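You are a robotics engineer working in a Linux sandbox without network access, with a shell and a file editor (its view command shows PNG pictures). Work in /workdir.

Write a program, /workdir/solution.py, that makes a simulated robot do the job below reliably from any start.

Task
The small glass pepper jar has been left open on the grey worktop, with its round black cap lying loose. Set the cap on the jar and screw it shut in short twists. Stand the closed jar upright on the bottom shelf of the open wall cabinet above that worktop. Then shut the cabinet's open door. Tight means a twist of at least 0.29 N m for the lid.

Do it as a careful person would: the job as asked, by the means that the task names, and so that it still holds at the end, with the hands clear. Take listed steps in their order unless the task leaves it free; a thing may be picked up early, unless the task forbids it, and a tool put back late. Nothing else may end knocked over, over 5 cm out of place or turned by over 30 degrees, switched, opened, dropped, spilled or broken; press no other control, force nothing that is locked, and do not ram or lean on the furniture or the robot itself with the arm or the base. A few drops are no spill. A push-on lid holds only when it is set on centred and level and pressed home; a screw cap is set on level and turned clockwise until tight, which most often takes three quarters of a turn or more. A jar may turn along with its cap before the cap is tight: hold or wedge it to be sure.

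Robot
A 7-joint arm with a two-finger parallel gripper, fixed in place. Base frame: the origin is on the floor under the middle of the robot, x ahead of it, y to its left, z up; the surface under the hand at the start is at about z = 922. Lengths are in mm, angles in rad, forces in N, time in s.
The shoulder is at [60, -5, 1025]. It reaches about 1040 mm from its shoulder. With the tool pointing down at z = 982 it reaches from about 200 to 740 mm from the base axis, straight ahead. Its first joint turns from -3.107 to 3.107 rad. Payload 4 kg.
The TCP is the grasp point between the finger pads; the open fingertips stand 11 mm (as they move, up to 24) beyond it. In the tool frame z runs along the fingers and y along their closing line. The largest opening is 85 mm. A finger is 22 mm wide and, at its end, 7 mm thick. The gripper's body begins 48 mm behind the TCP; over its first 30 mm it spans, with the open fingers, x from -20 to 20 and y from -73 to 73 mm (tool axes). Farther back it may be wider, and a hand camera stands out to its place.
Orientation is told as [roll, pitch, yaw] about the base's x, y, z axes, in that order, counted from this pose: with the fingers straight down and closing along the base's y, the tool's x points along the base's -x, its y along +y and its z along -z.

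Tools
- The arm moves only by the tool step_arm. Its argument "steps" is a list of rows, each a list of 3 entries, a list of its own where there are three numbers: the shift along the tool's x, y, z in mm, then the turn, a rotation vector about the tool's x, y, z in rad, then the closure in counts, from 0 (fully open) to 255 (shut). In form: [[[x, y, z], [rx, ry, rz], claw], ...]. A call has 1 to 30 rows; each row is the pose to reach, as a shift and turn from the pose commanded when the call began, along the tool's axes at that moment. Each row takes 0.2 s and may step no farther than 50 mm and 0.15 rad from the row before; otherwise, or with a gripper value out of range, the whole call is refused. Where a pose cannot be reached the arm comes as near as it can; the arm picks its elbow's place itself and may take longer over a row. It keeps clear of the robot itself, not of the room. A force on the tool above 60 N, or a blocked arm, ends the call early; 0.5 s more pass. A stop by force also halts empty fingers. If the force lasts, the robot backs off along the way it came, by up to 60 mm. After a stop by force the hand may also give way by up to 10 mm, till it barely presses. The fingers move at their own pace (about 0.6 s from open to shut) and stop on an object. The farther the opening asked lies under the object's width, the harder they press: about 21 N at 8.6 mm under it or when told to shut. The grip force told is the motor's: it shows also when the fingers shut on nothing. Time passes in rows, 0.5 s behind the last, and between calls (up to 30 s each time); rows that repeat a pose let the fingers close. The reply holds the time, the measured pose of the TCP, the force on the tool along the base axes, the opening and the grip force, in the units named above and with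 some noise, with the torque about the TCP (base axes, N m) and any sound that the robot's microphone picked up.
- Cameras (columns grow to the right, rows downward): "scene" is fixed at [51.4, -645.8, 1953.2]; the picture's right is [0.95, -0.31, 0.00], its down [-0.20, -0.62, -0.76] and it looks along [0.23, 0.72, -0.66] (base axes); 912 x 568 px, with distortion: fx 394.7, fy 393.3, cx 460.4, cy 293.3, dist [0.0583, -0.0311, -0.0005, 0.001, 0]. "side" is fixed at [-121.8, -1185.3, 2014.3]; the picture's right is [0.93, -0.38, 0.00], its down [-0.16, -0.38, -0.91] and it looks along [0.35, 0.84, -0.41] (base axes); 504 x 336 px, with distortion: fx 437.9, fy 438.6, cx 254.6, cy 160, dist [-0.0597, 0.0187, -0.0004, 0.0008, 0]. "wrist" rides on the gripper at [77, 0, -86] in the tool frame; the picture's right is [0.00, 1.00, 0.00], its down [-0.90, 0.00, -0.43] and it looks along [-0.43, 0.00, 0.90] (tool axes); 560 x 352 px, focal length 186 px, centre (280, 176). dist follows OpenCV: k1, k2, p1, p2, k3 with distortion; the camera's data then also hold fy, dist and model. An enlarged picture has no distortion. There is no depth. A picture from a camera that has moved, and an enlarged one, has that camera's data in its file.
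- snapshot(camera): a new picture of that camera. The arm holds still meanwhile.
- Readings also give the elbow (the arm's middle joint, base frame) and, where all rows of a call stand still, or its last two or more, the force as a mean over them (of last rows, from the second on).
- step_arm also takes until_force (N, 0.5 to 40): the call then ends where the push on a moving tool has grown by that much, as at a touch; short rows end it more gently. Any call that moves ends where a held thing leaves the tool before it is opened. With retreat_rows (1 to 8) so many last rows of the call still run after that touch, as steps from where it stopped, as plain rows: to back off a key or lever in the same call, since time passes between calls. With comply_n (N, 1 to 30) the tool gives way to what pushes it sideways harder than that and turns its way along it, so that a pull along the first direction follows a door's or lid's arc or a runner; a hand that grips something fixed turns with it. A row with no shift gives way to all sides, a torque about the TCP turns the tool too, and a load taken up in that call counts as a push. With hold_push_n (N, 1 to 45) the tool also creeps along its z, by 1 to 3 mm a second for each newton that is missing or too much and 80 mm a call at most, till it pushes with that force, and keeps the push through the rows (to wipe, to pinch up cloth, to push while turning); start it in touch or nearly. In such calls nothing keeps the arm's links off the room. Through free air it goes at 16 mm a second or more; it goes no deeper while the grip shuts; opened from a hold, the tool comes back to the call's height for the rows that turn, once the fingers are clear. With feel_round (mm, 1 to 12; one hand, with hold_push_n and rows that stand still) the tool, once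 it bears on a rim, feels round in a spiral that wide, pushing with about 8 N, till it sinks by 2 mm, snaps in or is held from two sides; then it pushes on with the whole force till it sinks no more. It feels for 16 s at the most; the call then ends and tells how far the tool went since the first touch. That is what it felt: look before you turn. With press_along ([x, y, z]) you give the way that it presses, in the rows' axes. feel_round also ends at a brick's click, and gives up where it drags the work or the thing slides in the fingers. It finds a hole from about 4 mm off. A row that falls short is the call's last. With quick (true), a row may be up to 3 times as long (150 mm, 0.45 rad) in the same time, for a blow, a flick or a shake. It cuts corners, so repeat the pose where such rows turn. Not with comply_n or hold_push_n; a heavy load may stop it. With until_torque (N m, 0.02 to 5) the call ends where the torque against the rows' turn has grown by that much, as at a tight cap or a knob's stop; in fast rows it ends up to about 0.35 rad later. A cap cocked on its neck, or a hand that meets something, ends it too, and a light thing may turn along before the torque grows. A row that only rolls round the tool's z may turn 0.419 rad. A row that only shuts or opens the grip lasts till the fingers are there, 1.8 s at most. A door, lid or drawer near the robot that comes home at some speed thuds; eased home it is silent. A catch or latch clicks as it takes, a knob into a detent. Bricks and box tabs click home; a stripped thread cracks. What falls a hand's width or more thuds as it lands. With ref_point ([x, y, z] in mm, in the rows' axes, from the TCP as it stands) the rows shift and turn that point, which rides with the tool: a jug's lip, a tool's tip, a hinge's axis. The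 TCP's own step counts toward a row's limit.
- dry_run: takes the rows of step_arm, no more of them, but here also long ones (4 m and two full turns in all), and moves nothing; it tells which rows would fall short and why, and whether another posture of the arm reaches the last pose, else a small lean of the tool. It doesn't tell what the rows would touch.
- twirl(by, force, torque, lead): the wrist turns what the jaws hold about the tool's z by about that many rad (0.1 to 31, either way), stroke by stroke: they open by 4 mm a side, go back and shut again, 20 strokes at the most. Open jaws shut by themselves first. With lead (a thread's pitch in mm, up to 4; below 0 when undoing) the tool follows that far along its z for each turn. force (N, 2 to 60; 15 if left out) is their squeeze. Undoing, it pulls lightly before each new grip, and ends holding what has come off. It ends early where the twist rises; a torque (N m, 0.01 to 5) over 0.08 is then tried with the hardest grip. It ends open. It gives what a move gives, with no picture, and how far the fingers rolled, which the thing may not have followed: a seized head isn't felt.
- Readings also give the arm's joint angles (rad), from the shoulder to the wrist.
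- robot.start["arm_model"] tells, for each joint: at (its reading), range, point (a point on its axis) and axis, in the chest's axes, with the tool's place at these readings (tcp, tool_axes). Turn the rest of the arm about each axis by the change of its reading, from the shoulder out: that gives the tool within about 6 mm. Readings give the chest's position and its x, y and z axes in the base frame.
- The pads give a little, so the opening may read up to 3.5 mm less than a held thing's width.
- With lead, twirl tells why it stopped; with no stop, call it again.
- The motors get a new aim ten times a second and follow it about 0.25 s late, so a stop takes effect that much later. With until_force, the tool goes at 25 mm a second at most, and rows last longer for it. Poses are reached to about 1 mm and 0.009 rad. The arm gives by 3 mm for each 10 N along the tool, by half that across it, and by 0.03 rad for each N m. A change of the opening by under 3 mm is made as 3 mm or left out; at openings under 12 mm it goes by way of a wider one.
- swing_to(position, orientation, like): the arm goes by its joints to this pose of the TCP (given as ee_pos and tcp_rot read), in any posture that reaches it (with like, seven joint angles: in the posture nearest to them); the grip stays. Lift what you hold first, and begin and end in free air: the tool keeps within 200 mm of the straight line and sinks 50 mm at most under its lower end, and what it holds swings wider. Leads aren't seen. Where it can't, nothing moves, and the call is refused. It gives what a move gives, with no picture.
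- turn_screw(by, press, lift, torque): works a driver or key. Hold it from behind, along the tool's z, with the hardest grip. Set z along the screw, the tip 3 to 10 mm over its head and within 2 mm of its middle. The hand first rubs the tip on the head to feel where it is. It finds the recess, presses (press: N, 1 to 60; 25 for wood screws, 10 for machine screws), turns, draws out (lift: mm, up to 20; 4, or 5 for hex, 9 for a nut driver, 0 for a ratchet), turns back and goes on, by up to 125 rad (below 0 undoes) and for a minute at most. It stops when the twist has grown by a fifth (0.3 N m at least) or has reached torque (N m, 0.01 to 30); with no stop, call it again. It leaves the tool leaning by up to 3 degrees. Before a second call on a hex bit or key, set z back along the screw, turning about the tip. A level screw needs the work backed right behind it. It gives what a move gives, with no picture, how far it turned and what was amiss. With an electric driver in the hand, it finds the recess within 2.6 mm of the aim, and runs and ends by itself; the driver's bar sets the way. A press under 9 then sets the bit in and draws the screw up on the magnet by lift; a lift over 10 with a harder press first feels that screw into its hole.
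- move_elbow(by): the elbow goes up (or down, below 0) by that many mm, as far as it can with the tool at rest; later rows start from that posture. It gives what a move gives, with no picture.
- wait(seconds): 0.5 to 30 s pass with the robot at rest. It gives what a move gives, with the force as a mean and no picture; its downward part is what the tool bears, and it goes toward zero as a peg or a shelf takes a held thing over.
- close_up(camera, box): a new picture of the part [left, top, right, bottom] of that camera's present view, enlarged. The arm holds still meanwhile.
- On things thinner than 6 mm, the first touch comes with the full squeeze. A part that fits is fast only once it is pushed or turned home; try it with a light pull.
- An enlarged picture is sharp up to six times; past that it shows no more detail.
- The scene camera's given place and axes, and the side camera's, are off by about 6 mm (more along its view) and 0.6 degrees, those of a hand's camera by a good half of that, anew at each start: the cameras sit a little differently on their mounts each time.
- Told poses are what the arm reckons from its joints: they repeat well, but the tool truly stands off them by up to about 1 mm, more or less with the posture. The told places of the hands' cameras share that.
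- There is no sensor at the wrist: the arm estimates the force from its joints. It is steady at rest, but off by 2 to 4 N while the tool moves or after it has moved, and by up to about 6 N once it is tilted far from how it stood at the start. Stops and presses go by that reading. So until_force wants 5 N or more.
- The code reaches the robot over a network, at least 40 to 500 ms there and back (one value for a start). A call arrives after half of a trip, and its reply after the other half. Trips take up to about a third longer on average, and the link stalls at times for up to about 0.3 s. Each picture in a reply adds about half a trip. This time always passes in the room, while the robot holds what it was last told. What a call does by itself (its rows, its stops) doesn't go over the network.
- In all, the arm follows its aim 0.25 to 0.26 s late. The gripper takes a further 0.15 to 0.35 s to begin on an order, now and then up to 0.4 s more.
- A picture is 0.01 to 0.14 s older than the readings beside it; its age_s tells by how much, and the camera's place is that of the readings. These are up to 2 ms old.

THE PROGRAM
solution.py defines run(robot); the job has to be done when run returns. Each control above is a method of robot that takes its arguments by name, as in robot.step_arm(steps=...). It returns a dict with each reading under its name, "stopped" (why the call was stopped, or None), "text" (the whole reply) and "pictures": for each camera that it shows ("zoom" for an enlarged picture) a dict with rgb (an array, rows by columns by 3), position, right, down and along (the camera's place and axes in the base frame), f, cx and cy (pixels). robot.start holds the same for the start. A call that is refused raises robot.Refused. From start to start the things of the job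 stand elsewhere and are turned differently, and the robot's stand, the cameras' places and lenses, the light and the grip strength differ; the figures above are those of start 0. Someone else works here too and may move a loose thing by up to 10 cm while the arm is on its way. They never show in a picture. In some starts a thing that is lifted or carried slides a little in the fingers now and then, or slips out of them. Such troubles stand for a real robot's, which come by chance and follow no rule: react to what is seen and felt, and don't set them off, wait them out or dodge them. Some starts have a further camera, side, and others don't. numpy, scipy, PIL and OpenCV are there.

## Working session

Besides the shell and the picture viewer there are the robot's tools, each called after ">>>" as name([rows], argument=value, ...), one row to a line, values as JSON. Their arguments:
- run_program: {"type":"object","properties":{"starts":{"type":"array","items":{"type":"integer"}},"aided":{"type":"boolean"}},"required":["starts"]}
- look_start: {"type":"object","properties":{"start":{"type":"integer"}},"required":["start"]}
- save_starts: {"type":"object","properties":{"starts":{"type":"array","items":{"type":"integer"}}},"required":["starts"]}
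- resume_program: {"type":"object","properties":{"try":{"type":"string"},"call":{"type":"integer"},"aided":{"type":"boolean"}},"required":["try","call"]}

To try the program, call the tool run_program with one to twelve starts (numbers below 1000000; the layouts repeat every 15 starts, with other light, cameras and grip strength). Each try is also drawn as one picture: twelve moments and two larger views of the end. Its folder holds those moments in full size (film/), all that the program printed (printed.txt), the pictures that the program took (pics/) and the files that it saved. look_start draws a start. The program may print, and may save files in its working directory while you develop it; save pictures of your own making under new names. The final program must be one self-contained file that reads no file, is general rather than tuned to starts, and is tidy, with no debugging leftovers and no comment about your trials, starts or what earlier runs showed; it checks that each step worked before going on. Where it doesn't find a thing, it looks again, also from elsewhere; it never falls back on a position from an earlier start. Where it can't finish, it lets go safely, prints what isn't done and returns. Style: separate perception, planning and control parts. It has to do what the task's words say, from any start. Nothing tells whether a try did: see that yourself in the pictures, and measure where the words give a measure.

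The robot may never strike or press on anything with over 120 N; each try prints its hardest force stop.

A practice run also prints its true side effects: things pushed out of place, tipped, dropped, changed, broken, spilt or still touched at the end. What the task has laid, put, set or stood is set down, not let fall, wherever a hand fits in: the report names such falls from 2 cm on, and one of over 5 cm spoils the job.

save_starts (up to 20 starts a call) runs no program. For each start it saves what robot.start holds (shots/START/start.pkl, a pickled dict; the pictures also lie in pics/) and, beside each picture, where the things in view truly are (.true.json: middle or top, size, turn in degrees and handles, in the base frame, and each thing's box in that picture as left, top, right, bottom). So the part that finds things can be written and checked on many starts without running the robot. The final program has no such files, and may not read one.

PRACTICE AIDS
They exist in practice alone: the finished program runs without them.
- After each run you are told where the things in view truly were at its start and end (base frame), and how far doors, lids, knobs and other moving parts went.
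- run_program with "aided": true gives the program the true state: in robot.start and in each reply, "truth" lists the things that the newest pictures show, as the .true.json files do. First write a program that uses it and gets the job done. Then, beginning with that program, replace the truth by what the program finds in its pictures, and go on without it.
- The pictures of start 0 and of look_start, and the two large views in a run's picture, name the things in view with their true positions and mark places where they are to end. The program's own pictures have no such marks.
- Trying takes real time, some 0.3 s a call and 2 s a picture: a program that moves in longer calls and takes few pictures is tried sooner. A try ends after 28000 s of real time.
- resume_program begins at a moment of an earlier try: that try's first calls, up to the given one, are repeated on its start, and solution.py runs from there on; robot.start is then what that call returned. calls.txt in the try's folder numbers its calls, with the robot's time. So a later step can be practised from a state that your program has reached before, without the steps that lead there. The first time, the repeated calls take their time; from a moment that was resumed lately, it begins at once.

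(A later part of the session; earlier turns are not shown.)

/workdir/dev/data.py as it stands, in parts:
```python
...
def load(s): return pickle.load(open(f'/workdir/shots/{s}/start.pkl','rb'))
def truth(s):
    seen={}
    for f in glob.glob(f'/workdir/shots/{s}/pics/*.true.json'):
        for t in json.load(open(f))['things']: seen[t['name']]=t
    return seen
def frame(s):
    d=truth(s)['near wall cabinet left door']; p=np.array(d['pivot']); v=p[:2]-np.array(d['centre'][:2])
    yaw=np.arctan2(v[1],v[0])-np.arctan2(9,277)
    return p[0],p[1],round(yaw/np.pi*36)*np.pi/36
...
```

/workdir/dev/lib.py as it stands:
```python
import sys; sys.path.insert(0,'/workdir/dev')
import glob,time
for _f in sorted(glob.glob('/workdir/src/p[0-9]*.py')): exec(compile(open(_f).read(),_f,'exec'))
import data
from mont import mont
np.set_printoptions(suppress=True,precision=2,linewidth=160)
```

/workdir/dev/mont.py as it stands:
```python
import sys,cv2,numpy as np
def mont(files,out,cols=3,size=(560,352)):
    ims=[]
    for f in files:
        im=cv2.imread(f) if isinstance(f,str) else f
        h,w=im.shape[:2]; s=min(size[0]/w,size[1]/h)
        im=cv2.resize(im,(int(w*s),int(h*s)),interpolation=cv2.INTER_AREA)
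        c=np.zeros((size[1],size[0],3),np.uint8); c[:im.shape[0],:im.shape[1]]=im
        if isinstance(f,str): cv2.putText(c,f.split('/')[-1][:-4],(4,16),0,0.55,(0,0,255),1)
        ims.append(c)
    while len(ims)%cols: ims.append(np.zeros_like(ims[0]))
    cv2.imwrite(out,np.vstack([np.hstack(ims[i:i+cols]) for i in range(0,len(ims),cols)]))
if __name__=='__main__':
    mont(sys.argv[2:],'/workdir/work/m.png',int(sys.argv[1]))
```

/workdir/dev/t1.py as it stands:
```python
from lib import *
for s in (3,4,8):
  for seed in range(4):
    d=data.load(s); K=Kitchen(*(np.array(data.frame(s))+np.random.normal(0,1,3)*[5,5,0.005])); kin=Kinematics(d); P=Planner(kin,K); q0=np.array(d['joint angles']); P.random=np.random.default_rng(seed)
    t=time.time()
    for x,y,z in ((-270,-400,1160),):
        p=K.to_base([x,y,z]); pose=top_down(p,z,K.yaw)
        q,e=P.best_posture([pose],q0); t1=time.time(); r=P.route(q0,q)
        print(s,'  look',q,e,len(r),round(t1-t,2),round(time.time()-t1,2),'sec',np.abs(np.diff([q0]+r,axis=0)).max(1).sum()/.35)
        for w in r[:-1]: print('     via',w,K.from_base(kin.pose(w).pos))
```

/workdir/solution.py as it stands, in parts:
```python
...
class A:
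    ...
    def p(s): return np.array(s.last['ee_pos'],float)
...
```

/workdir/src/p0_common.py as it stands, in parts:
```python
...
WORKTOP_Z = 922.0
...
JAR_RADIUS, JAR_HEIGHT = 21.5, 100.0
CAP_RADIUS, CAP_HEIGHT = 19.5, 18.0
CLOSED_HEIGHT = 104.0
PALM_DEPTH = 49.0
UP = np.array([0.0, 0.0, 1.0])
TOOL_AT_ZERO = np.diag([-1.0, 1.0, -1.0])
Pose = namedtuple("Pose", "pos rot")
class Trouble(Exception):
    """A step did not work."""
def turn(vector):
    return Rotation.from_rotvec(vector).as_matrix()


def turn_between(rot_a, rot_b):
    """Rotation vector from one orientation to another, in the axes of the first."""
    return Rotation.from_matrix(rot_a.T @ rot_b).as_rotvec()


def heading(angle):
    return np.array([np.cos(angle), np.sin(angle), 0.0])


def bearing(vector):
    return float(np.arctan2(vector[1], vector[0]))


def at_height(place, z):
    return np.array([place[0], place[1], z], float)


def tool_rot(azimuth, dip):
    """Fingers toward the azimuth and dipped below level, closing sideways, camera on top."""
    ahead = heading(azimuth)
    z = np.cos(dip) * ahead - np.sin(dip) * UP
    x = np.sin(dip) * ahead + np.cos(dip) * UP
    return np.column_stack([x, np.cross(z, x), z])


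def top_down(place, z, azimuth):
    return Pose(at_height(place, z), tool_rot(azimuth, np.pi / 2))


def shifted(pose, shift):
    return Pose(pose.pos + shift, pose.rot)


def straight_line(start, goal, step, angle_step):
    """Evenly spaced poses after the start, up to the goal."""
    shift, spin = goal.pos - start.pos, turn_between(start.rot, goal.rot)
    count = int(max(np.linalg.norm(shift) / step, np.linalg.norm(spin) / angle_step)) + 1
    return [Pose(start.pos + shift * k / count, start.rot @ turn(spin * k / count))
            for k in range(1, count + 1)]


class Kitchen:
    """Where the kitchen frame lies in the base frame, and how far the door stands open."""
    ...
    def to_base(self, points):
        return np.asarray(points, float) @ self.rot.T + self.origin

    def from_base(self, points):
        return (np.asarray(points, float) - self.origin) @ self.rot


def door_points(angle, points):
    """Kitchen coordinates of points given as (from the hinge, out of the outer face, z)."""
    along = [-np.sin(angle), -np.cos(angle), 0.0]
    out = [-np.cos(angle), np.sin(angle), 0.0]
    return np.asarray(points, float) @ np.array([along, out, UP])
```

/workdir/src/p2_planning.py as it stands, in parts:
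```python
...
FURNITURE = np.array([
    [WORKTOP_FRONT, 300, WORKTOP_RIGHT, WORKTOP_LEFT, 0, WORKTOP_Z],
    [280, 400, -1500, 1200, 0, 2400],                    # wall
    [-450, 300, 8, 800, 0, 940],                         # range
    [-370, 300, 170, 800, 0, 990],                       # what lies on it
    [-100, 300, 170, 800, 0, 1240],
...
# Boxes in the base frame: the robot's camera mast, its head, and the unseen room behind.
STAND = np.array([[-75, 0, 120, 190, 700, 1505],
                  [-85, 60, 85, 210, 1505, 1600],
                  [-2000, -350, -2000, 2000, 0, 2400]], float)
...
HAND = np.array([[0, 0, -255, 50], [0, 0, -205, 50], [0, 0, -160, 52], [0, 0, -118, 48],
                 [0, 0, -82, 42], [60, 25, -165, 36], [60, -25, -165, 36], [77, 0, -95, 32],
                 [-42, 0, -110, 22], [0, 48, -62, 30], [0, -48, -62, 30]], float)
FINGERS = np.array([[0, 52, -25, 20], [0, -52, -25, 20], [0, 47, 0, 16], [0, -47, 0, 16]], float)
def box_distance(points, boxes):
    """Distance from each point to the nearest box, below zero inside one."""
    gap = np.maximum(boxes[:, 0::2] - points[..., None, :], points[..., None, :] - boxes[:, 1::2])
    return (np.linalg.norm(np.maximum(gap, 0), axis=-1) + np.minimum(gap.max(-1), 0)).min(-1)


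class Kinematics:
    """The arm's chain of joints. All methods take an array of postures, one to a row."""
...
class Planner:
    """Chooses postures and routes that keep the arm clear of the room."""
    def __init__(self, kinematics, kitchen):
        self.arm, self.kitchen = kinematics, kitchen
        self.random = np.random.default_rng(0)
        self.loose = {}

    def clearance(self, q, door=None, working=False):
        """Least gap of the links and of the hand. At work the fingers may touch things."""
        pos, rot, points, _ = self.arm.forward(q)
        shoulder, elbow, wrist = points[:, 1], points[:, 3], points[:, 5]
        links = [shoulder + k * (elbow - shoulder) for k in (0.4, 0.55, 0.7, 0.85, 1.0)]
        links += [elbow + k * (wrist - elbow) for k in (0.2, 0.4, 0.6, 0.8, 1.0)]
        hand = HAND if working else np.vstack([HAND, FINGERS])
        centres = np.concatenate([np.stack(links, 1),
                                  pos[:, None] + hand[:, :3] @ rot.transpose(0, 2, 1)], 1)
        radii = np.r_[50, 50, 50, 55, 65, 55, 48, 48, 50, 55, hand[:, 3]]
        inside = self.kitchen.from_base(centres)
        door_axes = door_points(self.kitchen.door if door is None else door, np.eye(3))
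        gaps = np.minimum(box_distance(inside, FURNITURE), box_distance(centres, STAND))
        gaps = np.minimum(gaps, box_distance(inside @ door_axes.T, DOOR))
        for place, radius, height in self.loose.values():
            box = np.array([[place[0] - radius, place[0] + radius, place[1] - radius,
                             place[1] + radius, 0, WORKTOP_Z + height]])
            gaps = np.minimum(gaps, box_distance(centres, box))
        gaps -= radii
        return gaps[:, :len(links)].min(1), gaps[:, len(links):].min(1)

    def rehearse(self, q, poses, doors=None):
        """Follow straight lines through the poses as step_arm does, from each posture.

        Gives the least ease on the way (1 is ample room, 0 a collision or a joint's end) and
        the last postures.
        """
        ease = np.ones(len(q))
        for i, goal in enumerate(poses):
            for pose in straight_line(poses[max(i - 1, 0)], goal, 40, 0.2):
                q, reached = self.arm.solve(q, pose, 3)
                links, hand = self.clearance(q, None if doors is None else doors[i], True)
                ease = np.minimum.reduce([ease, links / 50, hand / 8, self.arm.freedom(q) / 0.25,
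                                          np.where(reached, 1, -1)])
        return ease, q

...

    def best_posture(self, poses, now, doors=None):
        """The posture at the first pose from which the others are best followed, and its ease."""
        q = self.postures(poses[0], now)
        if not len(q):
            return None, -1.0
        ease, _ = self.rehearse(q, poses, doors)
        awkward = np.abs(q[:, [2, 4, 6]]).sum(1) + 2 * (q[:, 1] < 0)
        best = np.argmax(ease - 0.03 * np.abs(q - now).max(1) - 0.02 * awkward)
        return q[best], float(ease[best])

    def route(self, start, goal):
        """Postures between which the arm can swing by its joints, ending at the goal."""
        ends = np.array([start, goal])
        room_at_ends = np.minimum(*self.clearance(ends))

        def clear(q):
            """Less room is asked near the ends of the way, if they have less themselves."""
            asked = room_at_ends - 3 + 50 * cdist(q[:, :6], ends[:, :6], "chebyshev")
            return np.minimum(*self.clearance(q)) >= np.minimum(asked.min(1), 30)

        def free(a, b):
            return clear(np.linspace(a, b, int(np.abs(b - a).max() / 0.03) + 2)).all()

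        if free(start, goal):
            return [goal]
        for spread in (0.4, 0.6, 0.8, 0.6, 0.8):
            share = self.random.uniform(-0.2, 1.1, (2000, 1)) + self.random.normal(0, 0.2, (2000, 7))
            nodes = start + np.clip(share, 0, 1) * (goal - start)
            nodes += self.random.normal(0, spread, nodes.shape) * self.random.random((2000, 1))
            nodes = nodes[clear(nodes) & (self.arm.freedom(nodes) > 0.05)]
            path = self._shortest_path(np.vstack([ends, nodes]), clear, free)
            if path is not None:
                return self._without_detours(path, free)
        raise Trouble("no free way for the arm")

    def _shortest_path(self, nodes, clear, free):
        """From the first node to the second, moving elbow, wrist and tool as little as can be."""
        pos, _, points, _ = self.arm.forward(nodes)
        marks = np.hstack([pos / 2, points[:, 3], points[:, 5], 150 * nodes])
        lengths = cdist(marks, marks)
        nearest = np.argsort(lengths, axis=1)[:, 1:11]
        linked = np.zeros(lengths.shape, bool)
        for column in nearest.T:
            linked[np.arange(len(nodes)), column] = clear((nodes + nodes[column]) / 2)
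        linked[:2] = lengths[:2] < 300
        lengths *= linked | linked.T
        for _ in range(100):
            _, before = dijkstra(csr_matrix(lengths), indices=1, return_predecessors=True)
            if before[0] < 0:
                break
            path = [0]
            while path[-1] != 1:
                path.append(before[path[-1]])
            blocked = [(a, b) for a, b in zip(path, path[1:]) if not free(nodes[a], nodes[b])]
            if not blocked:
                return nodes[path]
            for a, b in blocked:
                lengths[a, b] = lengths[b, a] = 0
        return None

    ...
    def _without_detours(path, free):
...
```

```bash
cd /workdir; python3 - <<'E'
f='src/p2_planning.py'; s=open(f).read()
s=s.replace("""[[-75, 0, 120, 190, 700, 1505],
                  [-85, 60, 85, 210, 1505, 1600],""","""[[-60, -15, 135, 175, 700, 1520],
                  [-65, 35, 105, 190, 1520, 1600],""")
open(f,'w').write(s)
E
python3 dev/t1.py
```

```text
3   look [-1.13  0.47 -0.04  0.87  0.02  1.8   0.31] 0.9864664007016257 5 0.02 0.71 sec 12.524758416660887
     via [-1.66 -1.04 -0.25  0.6  -0.67  1.63 -1.91] [-723.32  165.82 1555.16]
     via [-1.81 -0.9  -0.49  0.95  0.25  1.05 -0.92] [-614.56  -86.29 1712.82]
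     via [-1.81 -0.58 -0.4   0.99 -0.1   1.94 -0.43] [-570.59 -227.03 1427.09]
     via [-2.08 -0.19 -0.72  0.97 -0.31  1.91 -0.68] [-438.01 -284.51 1363.18]
3   look [-1.11  0.41 -0.04  0.97  0.02  1.76  0.3 ] 1.0 4 0.02 1.08 sec 11.491750899779777
     via [-2.05 -0.85 -1.47  1.84 -0.56  1.83 -2.65] [-624.85  -26.22  983.89]
     via [-2.19 -0.74 -1.19  2.09 -0.93  1.5  -2.  ] [-489.23  -29.32  981.13]
     via [-1.84  0.04 -0.85  1.37 -0.16  1.61 -1.67] [-371.69 -280.3  1196.92]
3   look [-1.12  0.48 -0.04  0.86  0.02  1.8   0.3 ] 0.959154867264127 4 0.01 1.08 sec 12.52507432460559
     via [-1.82 -0.71 -1.7   1.68 -0.34  1.36 -2.58] [-564.28   68.95  995.88]
     via [-2.13 -0.88 -1.18  2.2   0.07  1.4  -2.81] [-640.81 -291.08 1039.66]
     via [-2.47 -0.52 -0.98  1.97 -0.74  1.71 -2.13] [-488.92 -141.26 1073.11]
3   look [-1.1   0.44 -0.04  0.92  0.02  1.78  0.28] 1.0 4 0.01 1.52 sec 13.628221918929158
     via [-2.11 -0.76 -1.6   1.43 -0.92  1.81 -1.34] [-595.04  164.49 1046.19]
     via [-2.2  -1.21 -0.92  2.14 -1.55  1.81 -1.55] [-453.11  100.1  1006.8 ]
     via [-2.02 -0.24 -0.17  2.12 -0.15  0.68  0.09] [-527.19 -568.53 1080.73]
4   look [-0.92  0.24 -0.02  1.21  0.    1.69  0.13] 1.0 2 0.01 0.84 sec 6.843103381016461
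     via [-1.9  -0.07 -1.18  1.51 -0.38  1.66 -1.48] [-396.9  -198.32 1177.74]
4   look [-0.93  0.26 -0.02  1.19  0.    1.69  0.14] 1.0 2 0.01 0.84 sec 6.902085377972147
     via [-1.89 -0.12 -1.11  1.54 -0.34  1.78 -1.89] [-447.64 -215.72 1167.78]
4   look [-0.89  0.24 -0.01  1.22  0.    1.69  0.1 ] 1.0 2 0.01 0.81 sec 6.768042368051384
     via [-1.9  -0.03 -1.07  1.56 -0.36  1.68 -1.04] [-403.64 -251.35 1160.81]
4   look [-0.91  0.27 -0.01  1.18  0.    1.69  0.12] 1.0 2 0.01 0.82 sec 6.816951637533721
     via [-1.9  -0.12 -1.15  1.39 -0.2   1.77 -1.46] [-409.65 -253.54 1203.72]
8   look [-0.17  0.21 -0.02  1.26  0.    1.68  0.15] 1.0 2 0.01 1.0 sec 7.5761861544947715
     via [-1.9  -0.15 -1.23  1.61 -0.24  1.64 -1.99] [-397.29 -428.79 1133.56]
8   look [-0.15  0.19 -0.02  1.28  0.    1.67  0.12] 1.0 3 0.01 0.99 sec 8.284643018943704
     via [-1.95 -0.27 -0.93  1.52 -0.25  1.7  -1.62] [-425.03 -506.8  1185.53]
     via [-1.82 -0.11 -1.01  1.38 -0.29  1.69 -1.27] [-361.71 -493.59 1218.72]
8   look [-0.13  0.2  -0.02  1.27  0.    1.67  0.12] 1.0 2 0.01 0.89 sec 7.488270640036812
     via [-1.94 -0.15 -1.33  1.65 -0.53  1.62 -1.93] [-342.93 -351.63 1139.67]
8   look [-0.17  0.22 -0.02  1.24  0.    1.68  0.16] 1.0 3 0.01 1.04 sec 7.780438278800369
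     via [-1.93 -0.22 -1.14  1.48 -0.48  1.71 -1.6 ] [-348.74 -399.82 1191.17]
     via [-1.79 -0.03 -1.15  1.45 -0.36  1.69 -1.39] [-357.6  -418.3  1194.33]
```

```bash
cd /workdir; python3 - <<'E'
f='src/p2_planning.py'; s=open(f).read()
s=s.replace('''        self.loose = {}

    def clearance(self, q, door=None, working=False):
        """Least gap of the links and of the hand. At work the fingers may touch things."""
''','''        self.worktop_empty = False

    def clearance(self, q, door=None, things=None):
        """Least gap of the links and of the hand.

        At work, things lists (place, radius, height) of what is to be kept clear of, and the
        fingers are left out. On the way, the arm stays above all that may stand on the worktop.
        """
''').replace("hand = HAND if working else np.vstack([HAND, FINGERS])","hand = np.vstack([HAND, FINGERS]) if things is None else HAND")
s=s.replace('''        for place, radius, height in self.loose.values():
            box = np.array([[place[0] - radius, place[0] + radius, place[1] - radius,
                             place[1] + radius, 0, WORKTOP_Z + height]])
            gaps = np.minimum(gaps, box_distance(centres, box))
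''','''        if things is None and not self.worktop_empty:
            gaps = np.minimum(gaps, box_distance(inside, FURNITURE[:1] + [30, 0, 0, -60, 0, 95]))
        for place, radius, height in things or ():
            aside = np.linalg.norm(centres[..., :2] - place[:2], axis=-1) - radius
            above = centres[..., 2] - WORKTOP_Z - height
            gaps = np.minimum(gaps, np.hypot(np.maximum(aside, 0), np.maximum(above, 0)))
''')
s=s.replace("def rehearse(self, q, poses, doors=None):","def rehearse(self, q, poses, things=(), doors=None):").replace("doors[i], True)","doors[i], things)")
s=s.replace("def best_posture(self, poses, now, doors=None):","def best_posture(self, poses, now, things=(), doors=None):").replace("self.rehearse(q, poses, doors)","self.rehearse(q, poses, things, doors)")
s=s.replace('''        for spread in (0.4, 0.6, 0.8, 0.6, 0.8):
''','''        found = []
        for spread in (0.4, 0.5, 0.6, 0.7, 0.8, 0.6, 0.8, 1.0):
''').replace('''            if path is not None:
                return self._without_detours(path, free)
        raise Trouble("no free way for the arm")
''','''            if path is not None:
                found.append(self._without_detours(path, free))
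            if len(found) == 3:
                break
        if not found:
            raise Trouble("no free way for the arm")
        return min(found, key=lambda path: np.abs(np.diff([start] + path, axis=0))[:, :6].sum())
''').replace('''    def _shortest_path(''','''    def _shortest_path(''')
s=s.replace('''    def route(self, start, goal):''','''    def choose(self, options, now, things=(), doors=None):
        """The first list of poses that is followed with ease, else the best, and its posture."""
        best = None, None, 0.1
        for poses in options:
            posture, ease = self.best_posture(poses, now, things, doors)
            if ease > best[2] + 0.05:
                best = poses, posture, ease
            if ease > 0.8:
                break
        if best[0] is None:
            raise Trouble("the arm cannot get there")
        return best[:2]

    def route(self, start, goal):''')
s+='''GRIP_HEIGHT = 62.0
HOVER = 85.0
SHELF_DEPTH = 100.0


def survey_pose(kitchen, y):
    """Where the wrist camera overlooks the worktop around this distance from the hinge."""
    return Pose(kitchen.to_base([-335, y, 1200]), tool_rot(kitchen.yaw, 0.95))


def side_approach(place, azimuth, dip):
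    """Three poses that lead to a grip on a standing jar: from above, before it, at it."""
    grip = Pose(at_height(place, WORKTOP_Z + GRIP_HEIGHT), tool_rot(azimuth, dip))
    before = shifted(grip, -75 * heading(azimuth) + 25 * UP)
    return [shifted(before, 95 * UP), before, grip]


def work_spots(planner, jar, cap):
    """Places where the jar can be capped from above, the nearest first."""
    kitchen = planner.kitchen
    grid = np.mgrid[-260:-120:15, -720:-200:15].reshape(2, -1).T
    spots = kitchen.to_base(np.c_[grid, np.zeros(len(grid))])[:, :2]
    way = spots - jar
    length = np.linalg.norm(way, axis=1)
    share = np.clip(way @ (cap - jar) / np.maximum(length, 1) ** 2, 0, 1)
    passing = np.linalg.norm(jar + share[:, None] * way - cap, axis=1)
    grazing = np.maximum(min(75, np.linalg.norm(cap - jar) - 1) - passing, 0)
    good = [is_work_spot(planner, spot, cap, 20) for spot in spots]
    return spots[good][np.argsort((length + 20 * grazing)[good])]


def is_work_spot(planner, place, cap, margin=0.0):
    x, y, _ = planner.kitchen.from_base(at_height(place, 0))
    reach = np.linalg.norm(place - planner.arm.shoulder[:2])
    return bool(470 + margin < reach < 580 - margin and WORKTOP_FRONT + 50 + margin < x < -110 - margin
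                and y < -180 - margin and (cap is None or np.linalg.norm(place - cap) > 105 + 2 * margin))


def carry_options(planner, jar, spots):
    """Ways to take the jar by its side and bring it to one of the spots."""
    radial = bearing(jar - planner.arm.shoulder[:2])
    for spot in spots[:12:4]:
        swing = bearing(spot - planner.arm.shoulder[:2]) - radial
        for dip in (0.7, 0.5, 0.3):
            for aside in (0, -0.4, 0.4):
                yield (side_approach(jar, radial + aside, dip)
                       + side_approach(spot, radial + aside + swing, dip)[::-1])


def shelving_options(planner, jar):
    """Ways to take the closed jar by its side and stand it on the shelf."""
    kitchen = planner.kitchen
    shoulder = planner.arm.shoulder[:2]
    for aside in (0, 0.3, -0.3, 0.6, -0.6, 0.8, -0.8):
        for dip in (0.2, 0.15):
            approach = side_approach(jar, bearing(jar - shoulder) + aside, dip)
            stand = Pose(kitchen.to_base([SHELF_DEPTH, -290, SHELF_Z + GRIP_HEIGHT]),
                         tool_rot(kitchen.yaw, dip))
            over = shifted(stand, 25 * UP)
            before = shifted(over, -170 * heading(kitchen.yaw))
            yield approach + [shifted(approach[-1], 60 * UP), before, over, stand]


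def door_pose(kitchen, angle, gap, reach=420.0, lean=0.3):
    """Fingers up, their tips this far off the door's outer face, just over its lower edge."""
    along, out, _ = door_points(angle, np.eye(3))
    shut = 1 - min(angle / (np.pi / 2), 1)
    z = UP - (0.1 + (lean - 0.1) * shut) * out + 0.3 * shut * along
    z /= np.linalg.norm(z)
    x = out - (out @ z) * z
    x /= np.linalg.norm(x)
    corner = door_points(angle, [reach + 50 * shut ** 3, gap, CABINET_Z + 30])
    return Pose(kitchen.to_base(corner + 11 * x - 22 * z),
                kitchen.rot @ np.column_stack([x, np.cross(z, x), z]))


'''
open(f,'w').write(s)
E
cat > dev/t4.py <<'E'
from lib import *
for s in range(15):
    d=data.load(s); K=Kitchen(*data.frame(s)); kin=Kinematics(d); P=Planner(kin,K); q0=np.array(d['joint angles']); T=data.truth(s)
    jar=np.array(T['spice jar']['centre'][:2]); cap=np.array(T['lid']['centre'][:2])
    t=time.time()
    q,e=P.best_posture([survey_pose(K,-430)],q0); out=[s,'survey',round(e,2)]
    if not is_work_spot(P,jar,cap):
        sp=work_spots(P,jar,cap); poses,q=P.choose(carry_options(P,jar,sp),q,[(cap,20,18)])
        e,qe=P.rehearse(q[None],poses,[(cap,20,18)]); jar=poses[3].pos[:2]; q=qe[0]
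        out+=['carry',len(sp),K.from_base(poses[3].pos)[:2].round(),round(np.linalg.norm(poses[3].pos-poses[2].pos)),e[0].round(2),np.arcsin(-poses[0].rot[2,2]).round(2)]
    az=bearing(jar-kin.shoulder[:2])
    q,e=P.best_posture([top_down(cap,1060,az),top_down(cap,946,az),top_down(cap,1100,az),top_down(jar,1022+HOVER,az),top_down(jar,977,az)],q); out+=['cap',round(e,2)]
    poses,q=P.choose(shelving_options(P,jar),q); e,qe=P.rehearse(q[None],poses); out+=['shelf',e[0].round(2),round(bearing(poses[0].rot[:,2])-az,2),q]
    ths=np.radians(np.arange(90,-1,-10)); P.worktop_empty=True
    opts=[[door_pose(K,ths[0],45,r,l)]+[door_pose(K,a,0,r,l) for a in ths] for r in (420,390) for l in (0.3,0.5)]
    poses,qd=P.choose(opts,qe[0],(),[ths[0]]+list(ths)); e,_=P.rehearse(qd[None],poses,(),[ths[0]]+list(ths)); out+=['door',e[0].round(2),qd]
    print(*out,round(time.time()-t,1))
E
python3 dev/t4.py
```

```text
0 survey 1.0 carry 38 [-170. -495.] 204 0.81 0.7 cap 1.0 shelf 1.0 0.6 [-2.05  1.18 -1.71  2.15  0.93  0.1   0.25] door 0.63 [ 0.19  1.35 -1.45  1.94 -1.68  1.84  0.55] 1.4
1 survey 1.0 carry 6 [-245. -495.] 227 0.83 0.7 cap 1.0 shelf 1.0 0.6 [-0.94  0.4   0.46  2.21  1.42 -1.5  -0.6 ] door 0.92 [ 1.5   1.55  1.75  1.94 -1.58 -1.37  1.14] 1.4
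2 survey 1.0 carry 66 [-140. -540.] 158 1.0 0.7 cap 1.0 shelf 0.96 0.6 [-2.04  0.58 -1.1   2.2   1.63 -0.75 -0.61] door 0.74 [ 0.33  1.39 -1.48  1.83 -1.66  1.79  0.58] 1.2Traceback (most recent call last):
  File "/workdir/dev/t4.py", line 4, in <module>
    jar=np.array(T['spice jar']['centre'][:2]); cap=np.array(T['lid']['centre'][:2])
                                                             ~^^^^^^^
KeyError: 'lid'
```

```bash
cd /workdir; python3 - <<'E'
f='src/p2_planning.py'; s=open(f).read()
i=s.index('def work_spots'); j=s.index('def carry_options')
s=s[:i]+'''def working_room(planner, places, cap):
    """How well a jar at these places can be capped from above: a gap in mm, below 0 if not."""
    inside = planner.kitchen.from_base(np.c_[places, np.zeros(len(places))])
    reach = np.linalg.norm(places - planner.arm.shoulder[:2], axis=1)
    gaps = [reach - 460, 585 - reach, inside[:, 0] - WORKTOP_FRONT - 50, -110 - inside[:, 0],
            -150 - inside[:, 1], np.linalg.norm(places - cap, axis=1) - 105]
    return np.min(gaps, axis=0)


def work_spots(planner, jar, cap):
    """Places for capping the jar, first those that it gets to by a short way past the cap."""
    grid = np.mgrid[WORKTOP_FRONT:0:15, -800:-100:15].reshape(2, -1).T
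    spots = planner.kitchen.to_base(np.c_[grid, np.zeros(len(grid))])[:, :2]
    room = working_room(planner, spots, cap)
    way = spots - jar
    length = np.linalg.norm(way, axis=1)
    share = np.clip(way @ (cap - jar) / np.maximum(length, 1) ** 2, 0, 1)
    passing = np.linalg.norm(jar + share[:, None] * way - cap, axis=1)
    grazing = np.maximum(min(70, np.linalg.norm(cap - jar) - 1) - passing, 0)
    cost = length + 20 * grazing - 4 * np.minimum(room, 30)
    return spots[room > 8][np.argsort(cost[room > 8])]


'''+s[j:]
open(f,'w').write(s)
E
sed -i "s/cap=np.array(T\['lid'\]\['centre'\]\[:2\])/cap=K.to_base([-175,-346,0])[:2]/; s/if not is_work_spot(P,jar,cap)/if working_room(P,jar[None],cap)[0]<0/" dev/t4.py; python3 dev/t4.py
```

```text
0 survey 1.0 carry 123 [-150. -215.] 94 1.0 0.7 cap 1.0 shelf 0.82 0.6 [-1.63  1.21 -1.78  2.24  0.99  0.14  0.17] door 0.63 [ 0.19  1.35 -1.45  1.94 -1.68  1.84  0.55] 0.9
1 survey 1.0 carry 79 [-255. -500.] 232 1.0 0.7 cap 1.0 shelf 0.96 0.6 [-1.03  0.38  0.37  2.22  1.43 -1.46 -0.58] door 0.92 [ 1.5   1.55  1.75  1.94 -1.58 -1.37  1.14] 1.4
2 survey 1.0 carry 149 [-150. -545.] 168 1.0 0.7 cap 1.0 shelf 0.9 0.6 [-2.08  0.57 -1.11  2.21  1.64 -0.76 -0.61] door 0.74 [ 0.33  1.39 -1.48  1.83 -1.66  1.79  0.58] 1.0
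3 survey 1.0 carry 93 [-180. -200.] 171 0.82 0.7 cap 1.0 shelf 0.71 0.6 [-0.8   0.47  0.83  2.22  1.39 -1.68 -0.62] door 1.0 [ 0.79  1.35  1.51  1.82 -1.47 -1.66  1.33] 1.9
4 survey 1.0 carry 175 [-150. -215.] 192 1.0 0.7 cap 1.0 shelf 1.0 0.6 [-2.14  0.83 -1.39  2.16  1.74 -0.4  -0.66] door 1.0 [ 0.93  1.49  1.65  1.63 -1.59 -1.5   1.66] 1.0
5 survey 1.0 carry 124 [-165. -485.] 157 0.81 0.7 cap 1.0 shelf 1.0 0.6 [-2.03  1.18 -1.71  2.16  0.93  0.1   0.24] door 0.63 [ 0.2   1.35 -1.45  1.94 -1.68  1.84  0.55] 1.1
6 survey 1.0 carry 79 [-240. -470.] 274 1.0 0.7 cap 1.0 shelf 0.93 0.6 [-2.13  1.19 -1.67  2.19  0.06  0.03  1.14] door 0.91 [ 1.5   1.55  1.74  1.94 -1.58 -1.37  1.14] 1.3
7 survey 1.0 carry 124 [-165. -485.] 44 0.81 0.7 cap 1.0 shelf 1.0 0.6 [-2.03  1.18 -1.71  2.16  0.93  0.1   0.24] door 0.64 [ 0.2   1.35 -1.45  1.94 -1.68  1.84  0.55] 1.1
8 survey 1.0 carry 179 [-135. -470.] 125 1.0 0.7 cap 1.0 shelf 1.0 0.6 [-1.76  0.59 -1.09  2.18  1.62 -0.74 -0.61] door 0.74 [ 0.38  1.43 -1.49  1.58 -1.67  1.74  0.38] 1.2
9 survey 1.0 carry 124 [-165. -485.] 241 0.81 0.7 cap 1.0 shelf 1.0 0.6 [-2.03  1.18 -1.71  2.16  0.93  0.1   0.24] door 0.63 [ 0.2   1.35 -1.45  1.94 -1.68  1.84  0.55] 1.2
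10 survey 1.0 carry 124 [-180. -515.] 64 0.81 0.7 cap 1.0 shelf 1.0 0.6 [-2.09  1.18 -1.71  2.15  0.92  0.1   0.25] door 0.63 [ 0.19  1.35 -1.45  1.94 -1.68  1.84  0.55] 1.2
11 survey 1.0 carry 124 [-165. -485.] 124 0.82 0.7 cap 1.0 shelf 1.0 0.6 [-2.03  1.18 -1.71  2.15  0.93  0.1   0.25] door 0.64 [ 0.2   1.35 -1.45  1.94 -1.68  1.84  0.55] 1.2
12 survey 1.0 carry 175 [-150. -485.] 231 1.0 0.7 cap 1.0 shelf 1.0 0.6 [-2.55  0.6  -1.1   2.17  1.62 -0.72 -0.61] door 1.0 [ 0.93  1.49  1.65  1.63 -1.59 -1.5   1.66] 1.0
13 survey 1.0 carry 124 [-180. -515.] 119 0.82 0.7 cap 1.0 shelf 1.0 0.6 [-2.09  1.18 -1.71  2.15  0.93  0.1   0.25] door 0.63 [ 0.2   1.35 -1.45  1.94 -1.68  1.84  0.55] 1.3
14 survey 1.0 carry 124 [-180. -515.] 38 1.0 0.7 cap 1.0 shelf 1.0 0.6 [-2.09  1.18 -1.71  2.15  0.93  0.1   0.25] door 0.64 [ 0.2   1.35 -1.45  1.94 -1.68  1.84  0.55] 1.3
```

```bash
cd /workdir; grep -h -o "STOP .*" runs/*/printed.txt | sed 's/[0-9.]\+/N/g' | sort | uniq -c | sort -rn | head -20; grep -h "TEXT" runs/00[2-4]*/printed.txt | cut -c1-700 | head -6; cat dev/e2.py | head -50
```

```text
      8 STOP stopped in row N: the force on the tool changed by as much as was asked; the commanded pose now lies on the row's line, as far along as the tool got
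      3 STOP stopped in row N: the held thing left the tool; the commanded pose is now the measured one
   TEXT clock: 1.8 | ee_pos: [550.5, -100.3, 1079.6] | tcp_rot: [0.001, 0.002, 0.0] | ft_force: [-3.3, 0.9, 0.2] | moment: [-0.01, -0.36, 0.16] | gripper_width: 85.1 | grip_force: 0.1 | joint angles: [-0.127, 0.459, 0.134, 1.154, -0.059, 1.534, -2.89] | elbow: [245.0, -28.8, 1402.2] | joints allow a turn about the tool's z of: [0.175, -6.283] | chest position: [-0.3, 0.1, 1024.8] | chest axes: [[1.0, 0.0, 0.0], [0.0, 1.0, 0.0], [0.0, 0.0, 1.0]]
   TEXT clock: 15.9 | ee_pos: [614.6, -54.1, 1032.9] | tcp_rot: [0.0, 0.0, 1.199] | ft_force: [-0.3, -0.2, 3.8] | moment: [-0.03, 0.2, 0.0] | gripper_width: 38.9 | grip_force: 19.2 | joint angles: [-0.154, 0.623, -0.113, 1.031, 0.066, 1.491, -1.887] | elbow: [301.2, -43.0, 1367.0] | joints allow a turn about the tool's z of: [1.396, -5.411] | chest position: [-0.3, 0.1, 1024.8] | chest axes: [[1.0, 0.0, 0.0], [0.0, 1.0, 0.0], [0.0, 0.0, 1.0]] | stopped in row 12: the force on the tool changed by as much as was asked; the commanded pose now lies on the row's line, as far along as the tool got
   TEXT clock: 17.5 | ee_pos: [615.0, -55.4, 1032.6] | tcp_rot: [-0.002, 0.0, 0.756] | ft_force: [-2.0, -0.4, 9.9] | moment: [0.19, 0.14, 0.19] | gripper_width: 38.9 | grip_force: 19.5 | joint angles: [-0.103, 0.618, -0.003, 1.033, 0.003, 1.487, -2.286] | elbow: [302.0, -30.1, 1368.1] | joints allow a turn about the tool's z of: [0.873, -5.934] | chest position: [-0.5, 0.1, 1024.8] | chest axes: [[1.0, 0.0, 0.0002], [0.0, 1.0, 0.0], [-0.0002, 0.0, 1.0]]
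   TEXT clock: 18.9 | ee_pos: [614.9, -55.2, 1032.4] | tcp_rot: [-0.005, -0.001, 0.302] | ft_force: [-2.0, -1.8, 7.6] | moment: [0.2, 0.34, 0.02] | gripper_width: 38.9 | grip_force: 19.8 | joint angles: [-0.045, 0.614, 0.108, 1.042, -0.059, 1.485, -2.7] | elbow: [303.0, -17.0, 1368.1] | joints allow a turn about the tool's z of: [0.524, -6.283] | chest position: [-0.5, 0.1, 1024.8] | chest axes: [[1.0, 0.0, 0.0002], [0.0, 1.0, 0.0], [-0.0002, 0.0, 1.0]]
   TEXT clock: 21.1 | ee_pos: [614.5, -55.6, 1032.1] | tcp_rot: [0.0, -0.009, -0.147] | ft_force: [-1.6, 1.3, 10.8] | moment: [-0.29, 0.02, 0.06] | gripper_width: 38.9 | grip_force: 19.8 | joint angles: [0.037, 0.614, 0.279, 1.056, -0.161, 1.484, -3.081] | elbow: [304.0, 3.0, 1367.0] | joints allow a turn about the tool's z of: [0.0, -6.283] | chest position: [-0.5, 0.1, 1024.8] | chest axes: [[1.0, 0.0, 0.0003], [0.0, 1.0, 0.0], [-0.0003, 0.0, 1.0]]
   TEXT clock: 23.3 | ee_pos: [615.0, -54.5, 1041.1] | tcp_rot: [0.001, 0.004, -0.597] | ft_force: [-0.3, 0.4, -0.6] | moment: [0.07, -0.01, -0.01] | gripper_width: 38.4 | grip_force: 20.5 | joint angles: [0.426, 0.911, 1.475, 1.037, -0.949, 1.824, -3.081] | elbow: [371.1, 128.9, 1278.0] | joints allow a turn about the tool's z of: [0.0, -6.283] | chest position: [-0.3, 0.1, 1024.8] | chest axes: [[1.0, 0.0, 0.0], [0.0, 1.0, 0.0], [0.0, 0.0, 1.0]]
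def tr(robot,a=None):
    r=robot.snapshot(camera='scene')
    j=thing(r,'spice jar'); l=thing(r,'lid')
    if j and l: print('     TRUTH jar',j['centre'],j['yaw'],j['tilt'],'lid',l['centre'],l['yaw'],l['tilt'],'rel',(l['yaw']-j['yaw'])%360)
    else: print('     TRUTH',j,l)
def run(robot):
    a=A(robot); a.claw=255
    tr(robot)
    a.grip(90); a.move(a.p,down(2.6)); a.move([615,-54,1029],down(3.6))
    for push in (8,8,8,8,8,15,25,35,45):
        a.grip(255)
        a.step([[[0,0,0],[0,0,0],255]]*5,'push',hold_push_n=push)
        for i in range(2):
            a.step([[[0,0,0],[0,0,0.1*k],255] for k in range(1,6)],'tw%d'%push,hold_push_n=push)
        a.last=robot.wait(seconds=0.6); a.log('wait')
        tr(robot)
        a.grip(90)
        a.last=robot.wait(seconds=0.6); a.log('wait')
        a.move([615,-54,1029],down(3.6))
    a.grip(0)
    a.move(a.p+[0,0,60])
    tr(robot)
```

```bash
cd /workdir; cat > src/p3_control.py <<'E'
# ======================================================================================
# Control
# ======================================================================================

OPEN, WIDE_OF_CAP, SHUT = 0, 75, 255
TOUCH = 6.0


class Hand:
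    """The robot's controls, in terms of poses in the base frame."""

    def __init__(self, robot):
        self.robot, self.reading, self.claw = robot, robot.start, OPEN

    @property
    def pose(self):
        rot = Rotation.from_euler("xyz", self.reading["tcp_rot"]).as_matrix() @ TOOL_AT_ZERO
        return Pose(np.array(self.reading["ee_pos"], float), rot)

    @property
    def posture(self):
        return np.array(self.reading["joint angles"], float)

    @property
    def width(self):
        return self.reading["gripper_width"]

    @property
    def force(self):
        return np.array(self.reading["ft_force"], float)

    def step(self, rows, **options):
        """Run rows of (shift, turn) in the tool's axes. Tells whether an asked stop came."""
        steps = [[list(map(float, shift)), list(map(float, spin)), self.claw] for shift, spin in rows]
        self.reading = self.robot.step_arm(steps=steps, **options)
        why = self.reading["stopped"]
        if why and "as was asked" not in why:
            raise Trouble(why)
        return bool(why)

    def through(self, poses, **options):
        here = self.pose
        return self.step([(here.rot.T @ (pose.pos - here.pos), turn_between(here.rot, pose.rot))
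                          for pose in poses], **options)

    def move(self, goal, pace=45.0):
        """Go straight to a pose, starting and ending gently. The pace is in mm a row."""
        here = self.pose
        shift, spin = goal.pos - here.pos, turn_between(here.rot, goal.rot)
        count = int(1.5 * max(np.linalg.norm(shift) / pace, np.linalg.norm(spin) / 0.14)) + 1
        share = np.arange(1, count + 1) / count
        share = share ** 2 * (3 - 2 * share)
        poses = [Pose(here.pos + k * shift, here.rot @ turn(k * spin)) for k in share]
        for first in range(0, count, 30):
            self.through(poses[first:first + 30])

    def settle(self, goal, tolerance=0.7):
        """Go to a pose and correct what is left of the error."""
        self.move(goal)
        for _ in range(3):
            if (np.linalg.norm(self.pose.pos - goal.pos) < tolerance
                    and np.linalg.norm(turn_between(self.pose.rot, goal.rot)) < 0.012):
                break
            self.move(goal)

    def feel(self, shift, force=TOUCH, pace=3.0):
        """Go slowly by a shift until something is touched. Tells whether it was."""
        here = self.pose
        pace = max(pace, np.linalg.norm(shift) / 29)
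        return self.through(straight_line(here, shifted(here, shift), pace, 1), until_force=force)

    def grip(self, claw):
        self.claw = claw
        self.step([(np.zeros(3), np.zeros(3))] * 2)

    def holds(self, radius):
        return abs(self.width - (2 * radius - 0.5)) < 3.0

    def swing(self, posture, pose):
        angles = Rotation.from_matrix(pose.rot @ TOOL_AT_ZERO).as_euler("xyz")
        self.reading = self.robot.swing_to(position=pose.pos.tolist(), orientation=angles.tolist(),
                                           like=posture.tolist())
        if self.reading["stopped"] or np.linalg.norm(self.pose.pos - pose.pos) > 15:
            raise Trouble(self.reading["stopped"] or "a swing fell short")


E
cat > src/p4_job.py <<'E'
TIGHT = 0.29


class Job:
    """The steps of the job. Each raises Trouble if it finds that it did not work."""

    def __init__(self, robot):
        self.hand, self.eyes = Hand(robot), Eyes(robot)
        self.arm = Kinematics(robot.start)
        self.kitchen = self.eyes.find_kitchen()
        self.planner = Planner(self.arm, self.kitchen)
        self.jar = self.cap = None

    # ---- getting about

    def swing(self, goal):
        """Take the empty hand to a posture along a free route."""
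        for waypoint in self.planner.route(self.hand.posture, goal):
            start = self.hand.posture
            count = int(np.abs((waypoint - start) * [1, 1, 1, 1, 1, 1, 0.5]).max() / 1.0) + 1
            for posture in np.linspace(start, waypoint, count + 1)[1:]:
                self.hand.swing(posture, self.arm.pose(posture))

    def begin(self, options, things=(), doors=None):
        """Choose one of these lists of poses and go to its first pose."""
        poses, posture = self.planner.choose(options, self.hand.posture, things, doors)
        self.swing(posture)
        return poses

    def radial(self, place):
        return bearing(place - self.arm.shoulder[:2])

    # ---- the jar

    def survey(self):
        self.begin([[survey_pose(self.kitchen, -430)]])
        self.jar, self.cap = self.eyes.scan()

    def take_jar(self, approach):
        hand = self.hand
        hand.move(approach[1])
        seen = self.eyes.locate_jar(self.jar)
        shift = at_height(seen - self.jar, 0)
        self.jar = seen
        hand.move(shifted(approach[2], shift), 20)
        hand.grip(SHUT)
        if not hand.holds(JAR_RADIUS):
            raise Trouble("the jar is not in the fingers")

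    def bring_jar(self):
        hand = self.hand
        spots = work_spots(self.planner, self.jar, self.cap)
        poses = self.begin(carry_options(self.planner, self.jar, spots), [(self.cap, CAP_RADIUS, CAP_HEIGHT)])
        self.take_jar(poses[:3])
        hand.move(shifted(hand.pose, 7 * UP), 5)
        hand.move(shifted(poses[3], 7 * UP), 20)
        if not hand.feel(-16 * UP, pace=1.5):
            raise Trouble("the jar did not touch the worktop")
        self.jar = hand.pose.pos[:2]
        hand.grip(OPEN)
        hand.move(poses[4], 25)
        hand.move(poses[5])

    # ---- the cap

    def take_cap(self):
        hand = self.hand
        top = WORKTOP_Z + CAP_HEIGHT
        rim = WORKTOP_Z + JAR_HEIGHT
        azimuth = self.radial(self.cap)
        options = [[top_down(self.cap, top + HOVER + 30, azimuth + aside),
                    top_down(self.cap, top + 6, azimuth + aside)] for aside in (0, 0.7, -0.7, 1.4, -1.4)]
        poses = self.begin(options, [(self.jar, JAR_RADIUS, JAR_HEIGHT)])
        azimuth = bearing(poses[0].rot[:, 0])
        for height, aside in ((HOVER + 30, 0), (HOVER + 30, 1.3), (HOVER + 30, -1.3), (50, 0)):
            hand.move(top_down(self.cap, top + height, azimuth + aside))
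            self.cap = self.eyes.locate_cap(self.cap)
        hand.claw = WIDE_OF_CAP
        hand.settle(top_down(self.cap, top + 6, azimuth))
        hand.grip(SHUT)
        if not hand.holds(CAP_RADIUS):
            raise Trouble("the cap is not in the fingers")
        hand.move(top_down(self.cap, rim + 65, azimuth), 30)

    def set_cap_on(self):
        hand = self.hand
        rim = WORKTOP_Z + JAR_HEIGHT
        azimuth = self.radial(self.jar) + 0.5
        hand.move(top_down(self.jar, rim + HOVER, azimuth), 30)
        self.jar = self.eyes.locate_neck(self.jar, hand.pose)
        hand.settle(top_down(self.jar, rim + 31, azimuth), 0.5)
        if not hand.feel(-26 * UP, pace=2):
            raise Trouble("the cap did not touch the jar")
        if hand.pose.pos[2] > rim + 17:
            raise Trouble("the cap does not sit on the neck")

    def spin_cap_down(self):
        hand = self.hand
        azimuth = self.radial(self.jar) + 0.55
        for stroke in range(4):
            if stroke:
                hand.settle(top_down(self.jar, height, azimuth))
                hand.grip(SHUT)
            hand.step([(np.zeros(3), [0, 0, 0.14 * max(k, 0)]) for k in range(-1, 9)], hold_push_n=10)
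            height = hand.pose.pos[2] - (0 if stroke else 2)
            hand.claw = WIDE_OF_CAP
            hand.step([(np.zeros(3), np.zeros(3))] * 2)
            hand.move(top_down(self.jar, height, azimuth))
        hand.claw = OPEN
        hand.move(top_down(self.jar, WORKTOP_Z + JAR_HEIGHT + HOVER, azimuth))

    def twist(self, push):
        """One short twist with the palm; gives the torque readings along it."""
        hand, torques = self.hand, []
        for _ in range(10):
            deeper = np.clip((push - hand.force[2]) * 0.3, -2, 3) if push else 0
            upright = hand.pose.rot.T @ np.cross(hand.pose.rot[:, 2], -UP)
            hand.step([([0, 0, deeper], 0.5 * upright + [0, 0, 0.12])])
            torques.append((hand.reading["moment"][2], hand.force[2]))
        return np.array(torques)

    def tighten_cap(self):
        hand = self.hand
        self.jar = self.eyes.locate_closed(self.jar)
        above = top_down(self.jar, WORKTOP_Z + CLOSED_HEIGHT - PALM_DEPTH + 8, self.radial(self.jar) + 0.6)
        hand.settle(above)
        idle = self.twist(0)[:, 0]
        for _ in range(2):
            hand.settle(above)
            if not hand.feel(-14 * UP):
                raise Trouble("the palm did not touch the cap")
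            hand.step([(np.zeros(3), np.zeros(3))] * 5, hold_push_n=40)
            readings = self.twist(54)
            print("torque", np.round(readings.T, 2), idle, readings[2:, 0].mean() - idle[2:].mean())
            hand.step([([0, 0, -9.0 * k], np.zeros(3)) for k in range(1, 6)])
            self.eyes.locate_closed(self.jar)
        hand.move(top_down(self.jar, WORKTOP_Z + JAR_HEIGHT + HOVER, self.radial(self.jar)))

    # ---- the cabinet

    def shelve_jar(self):
        hand = self.hand
        poses = self.begin(shelving_options(self.planner, self.jar))
        self.take_jar(poses[:3])
        for pose in poses[3:6]:
            hand.move(pose, 30)
            self.eyes.peek()
        if not hand.feel(-40 * UP, pace=2):
            raise Trouble("the jar did not touch the shelf")
        hand.grip(OPEN)
        hand.move(shifted(hand.pose, -90 * heading(self.kitchen.yaw)), 25)
        self.eyes.peek()
        hand.move(shifted(poses[4], -20 * heading(self.kitchen.yaw)))
        self.eyes.peek()
        self.planner.worktop_empty = True

    def shut_door(self):
        hand, kitchen = self.hand, self.kitchen
        angles = list(np.linspace(kitchen.door, 0, 10))
        shapes = [(reach, lean) for reach in (420, 390) for lean in (0.3, 0.5)]
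        options = [[door_pose(kitchen, kitchen.door, 50, *shape)]
                   + [door_pose(kitchen, angle, 0, *shape) for angle in angles] for shape in shapes]
        hand.grip(SHUT)
        poses = self.begin(options, doors=angles[:1] + angles)
        shape = shapes[[option is poses for option in options].index(True)]
        hand.move(poses[1], 15)
        for a, b in zip(angles, angles[1:]):
            hand.through([door_pose(kitchen, angle, 0, *shape) for angle in np.linspace(a, max(b, 0.06), 5)[1:]])
        self.eyes.peek()
        for force in (10, 15, 15):
            hand.feel(kitchen.rot @ [45, 0, 0], force, 2)
            print("door", kitchen.from_base(hand.pose.pos) - kitchen.from_base(poses[-1].pos), hand.force, hand.reading["text"].split("|")[-1])
            self.eyes.peek()
        hand.move(door_pose(kitchen, 0, 90, *shape))
        self.eyes.peek()


def run(robot):
    job = Job(robot)
    job.survey()
    if working_room(job.planner, job.jar[None], job.cap)[0] < 0:
        job.bring_jar()
    job.take_cap()
    job.set_cap_on()
    job.spin_cap_down()
    job.tighten_cap()
    job.shelve_jar()
    job.shut_door()
E
cat > dev/aid.py <<'E'


# ---------------- development only
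import json, traceback
np.set_printoptions(suppress=True,precision=2,linewidth=200)
class Spy:
    def __init__(s,robot):
        s._r=robot; s.start=robot.start; s.Refused=robot.Refused; s.n=0; s.truth={}; s.log=open('log.txt','w'); s.keep(robot.start)
    def keep(s,r):
        for t in r.get('truth',[]) or []: s.truth[t['name']]=t
    def __getattr__(s,name):
        def call(**k):
            import inspect
            who='/'.join([f.function for f in inspect.stack()[1:6] if f.function not in('step','through','run','<listcomp>','<module>')][:3][::-1])
            s.n+=1
            try: r=getattr(s._r,name)(**k)
            except s.Refused as e:
                print(s.n,who,name,'REFUSED',e,file=s.log,flush=True); raise
            s.keep(r)
            if 'ee_pos' in r:
                extra=[x for x in r['text'].split('\n') if x.split(':')[0] not in ('clock','ee_pos','tcp_rot','ft_force','moment','gripper_width','grip_force','joint angles','elbow',"joints allow a turn about the tool's z of",'chest position','chest axes')]
                print(s.n,who,'t',r['clock'],'p',r['ee_pos'],'F',r['ft_force'],'M',r['moment'],'w',r['gripper_width'],r['grip_force'],'q',np.array(r['joint angles']),('want %s'%np.array(k['like'])) if 'like' in k else '',' '.join(extra)[:110],file=s.log,flush=True)
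            else:
                T={t['name']:t for t in r.get('truth',[]) or []}
                print(s.n,who,name,k.get('camera'),*[(n,T[n]['centre'],T[n]['yaw'],T[n]['tilt']) for n in ('spice jar','lid') if n in T],T.get('near wall cabinet left door',{}).get('now',''),file=s.log,flush=True)
            return r
        return call
_run=run
def run(robot):
    try: _run(Spy(robot))
    except Exception: print(traceback.format_exc()[-700:])
E
cat > dev/truth_eyes.py <<'E'
class Eyes:
    def __init__(s,robot): s.r=robot; s.shots=[]
    def find_kitchen(s):
        d=s.r.truth['near wall cabinet left door']; p=np.array(d['pivot']); v=p[:2]-np.array(d['centre'][:2])
        return Kitchen(p[0],p[1],round((np.arctan2(v[1],v[0])-np.arctan2(9,277))/np.pi*36)*np.pi/36)
    def where(s,n): return np.array(s.r.truth[n]['centre'][:2])
    def peek(s): return s.r.snapshot(camera='wrist')['pictures']['wrist']
    def zoom(s,p,r):
        c=s.peek(); d=p-c['position']; z=d@c['along']; u=c['f']*(d@c['right'])/z+c['cx']; v=c['f']*(d@c['down'])/z+c['cy']; h=c['f']*r/z
        if 0<u<560 and 0<v<352: s.r.close_up(camera='wrist',box=[int(max(u-h,0)),int(max(v-h,0)),int(min(u+h,560)),int(min(v+h,352))])
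    def scan(s): s.peek(); return s.where('spice jar'),s.where('lid')
    def locate_jar(s,g): s.zoom(at_height(g,972),85); return s.where('spice jar')
    def locate_cap(s,g): s.zoom(at_height(g,931),45); return s.where('lid')
    def locate_neck(s,g,pose): s.zoom(at_height(g,1000),60); return s.where('spice jar')+s.where('lid')*0
    def locate_closed(s,g): s.zoom(at_height(g,1010),50); return s.where('spice jar')
E
cat src/p0_common.py src/p2_planning.py src/p3_control.py dev/truth_eyes.py src/p4_job.py dev/aid.py > solution.py; python3 -c "import solution"
```

```text
(no output)
```

>>> run_program(starts=[3], aided=true)

```text
start 3: the program ran to its end; ended at 10 s after 3 calls; force stops 0; side effects: none; picture: runs/013_start3/film.png
truly, at the start (base frame, mm): spice jar middle [510.0, -523.0, 972.0], turned 37.0 degrees; near wall cabinet left door middle [555.0, -149.0, 1748.0], turned to 90.0 degrees (shut 0.0, open 100.0); range oven dial middle [561.0, -5.0, 852.0], turned to 0.0 degrees (shut 0.0, open 260.0); range front right knob middle [671.0, 105.0, 852.0], turned to 180.0 degrees (shut 180.0, open 0.0); screw organiser lid middle [833.0, 87.0, 982.0], turned to -0.0 degrees (shut 0.0, open 100.0); screw organiser middle [833.0, 87.0, 952.0], turned 46.0 degrees; range back right knob middle [782.0, 216.0, 852.0], turned to 180.0 degrees (shut 180.0, open 0.0)
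truly, at the end (base frame, mm): spice jar middle [510.0, -523.0, 972.0], turned 37.0 degrees; near wall cabinet left door middle [555.0, -149.0, 1748.0], turned to 90.0 degrees (shut 0.0, open 100.0); range oven dial middle [561.0, -5.0, 852.0], turned to 0.0 degrees (shut 0.0, open 260.0); range front right knob middle [671.0, 105.0, 852.0], turned to 180.0 degrees (shut 180.0, open 0.0)
truly, parts that move: near wall cabinet left door turns from 0 (shut) to 100 (open) degrees: 90 at the start, 90 to 90 on the way, 90 at the end; range oven dial turns from 0 (shut) to 260 (open) degrees: 0 at the start, 0 to 0 on the way, 0 at the end; range front right knob turns from 180 (shut) to 0 (open) degrees: 180 at the start, 180 to 180 on the way, 180 at the end; screw organiser lid turns from 0 (shut) to 100 (open) degrees: -0 at the start, -0 to -0 on the way, -0 at the end; range back right knob turns from 180 (shut) to 0 (open) degrees: 180 at the start, 180 to 180 on the way, 180 at the end
 "solution.py", line 506, in swing
    self.reading = self.robot.swing_to(position=pose.pos.tolist(), orientation=angles.tolist(),
                   ~~~~~~~~~~~~~~~~~~~^^^^^^^^^^^^^^^^^^^^^^^^^^^^^^^^^^^^^^^^^^^^^^^^^^^^^^^^^
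                                       like=posture.tolist())
                                       ^^^^^^^^^^^^^^^^^^^^^^
  File "solution.py", line 730, in call
    try: r=getattr(s._r,name)(**k)
           ~~~~~~~~~~~~~~~~~~^^^^^
           ~~~~~~~~~~~~^^
Refused: it found no way there; nothing moved
```

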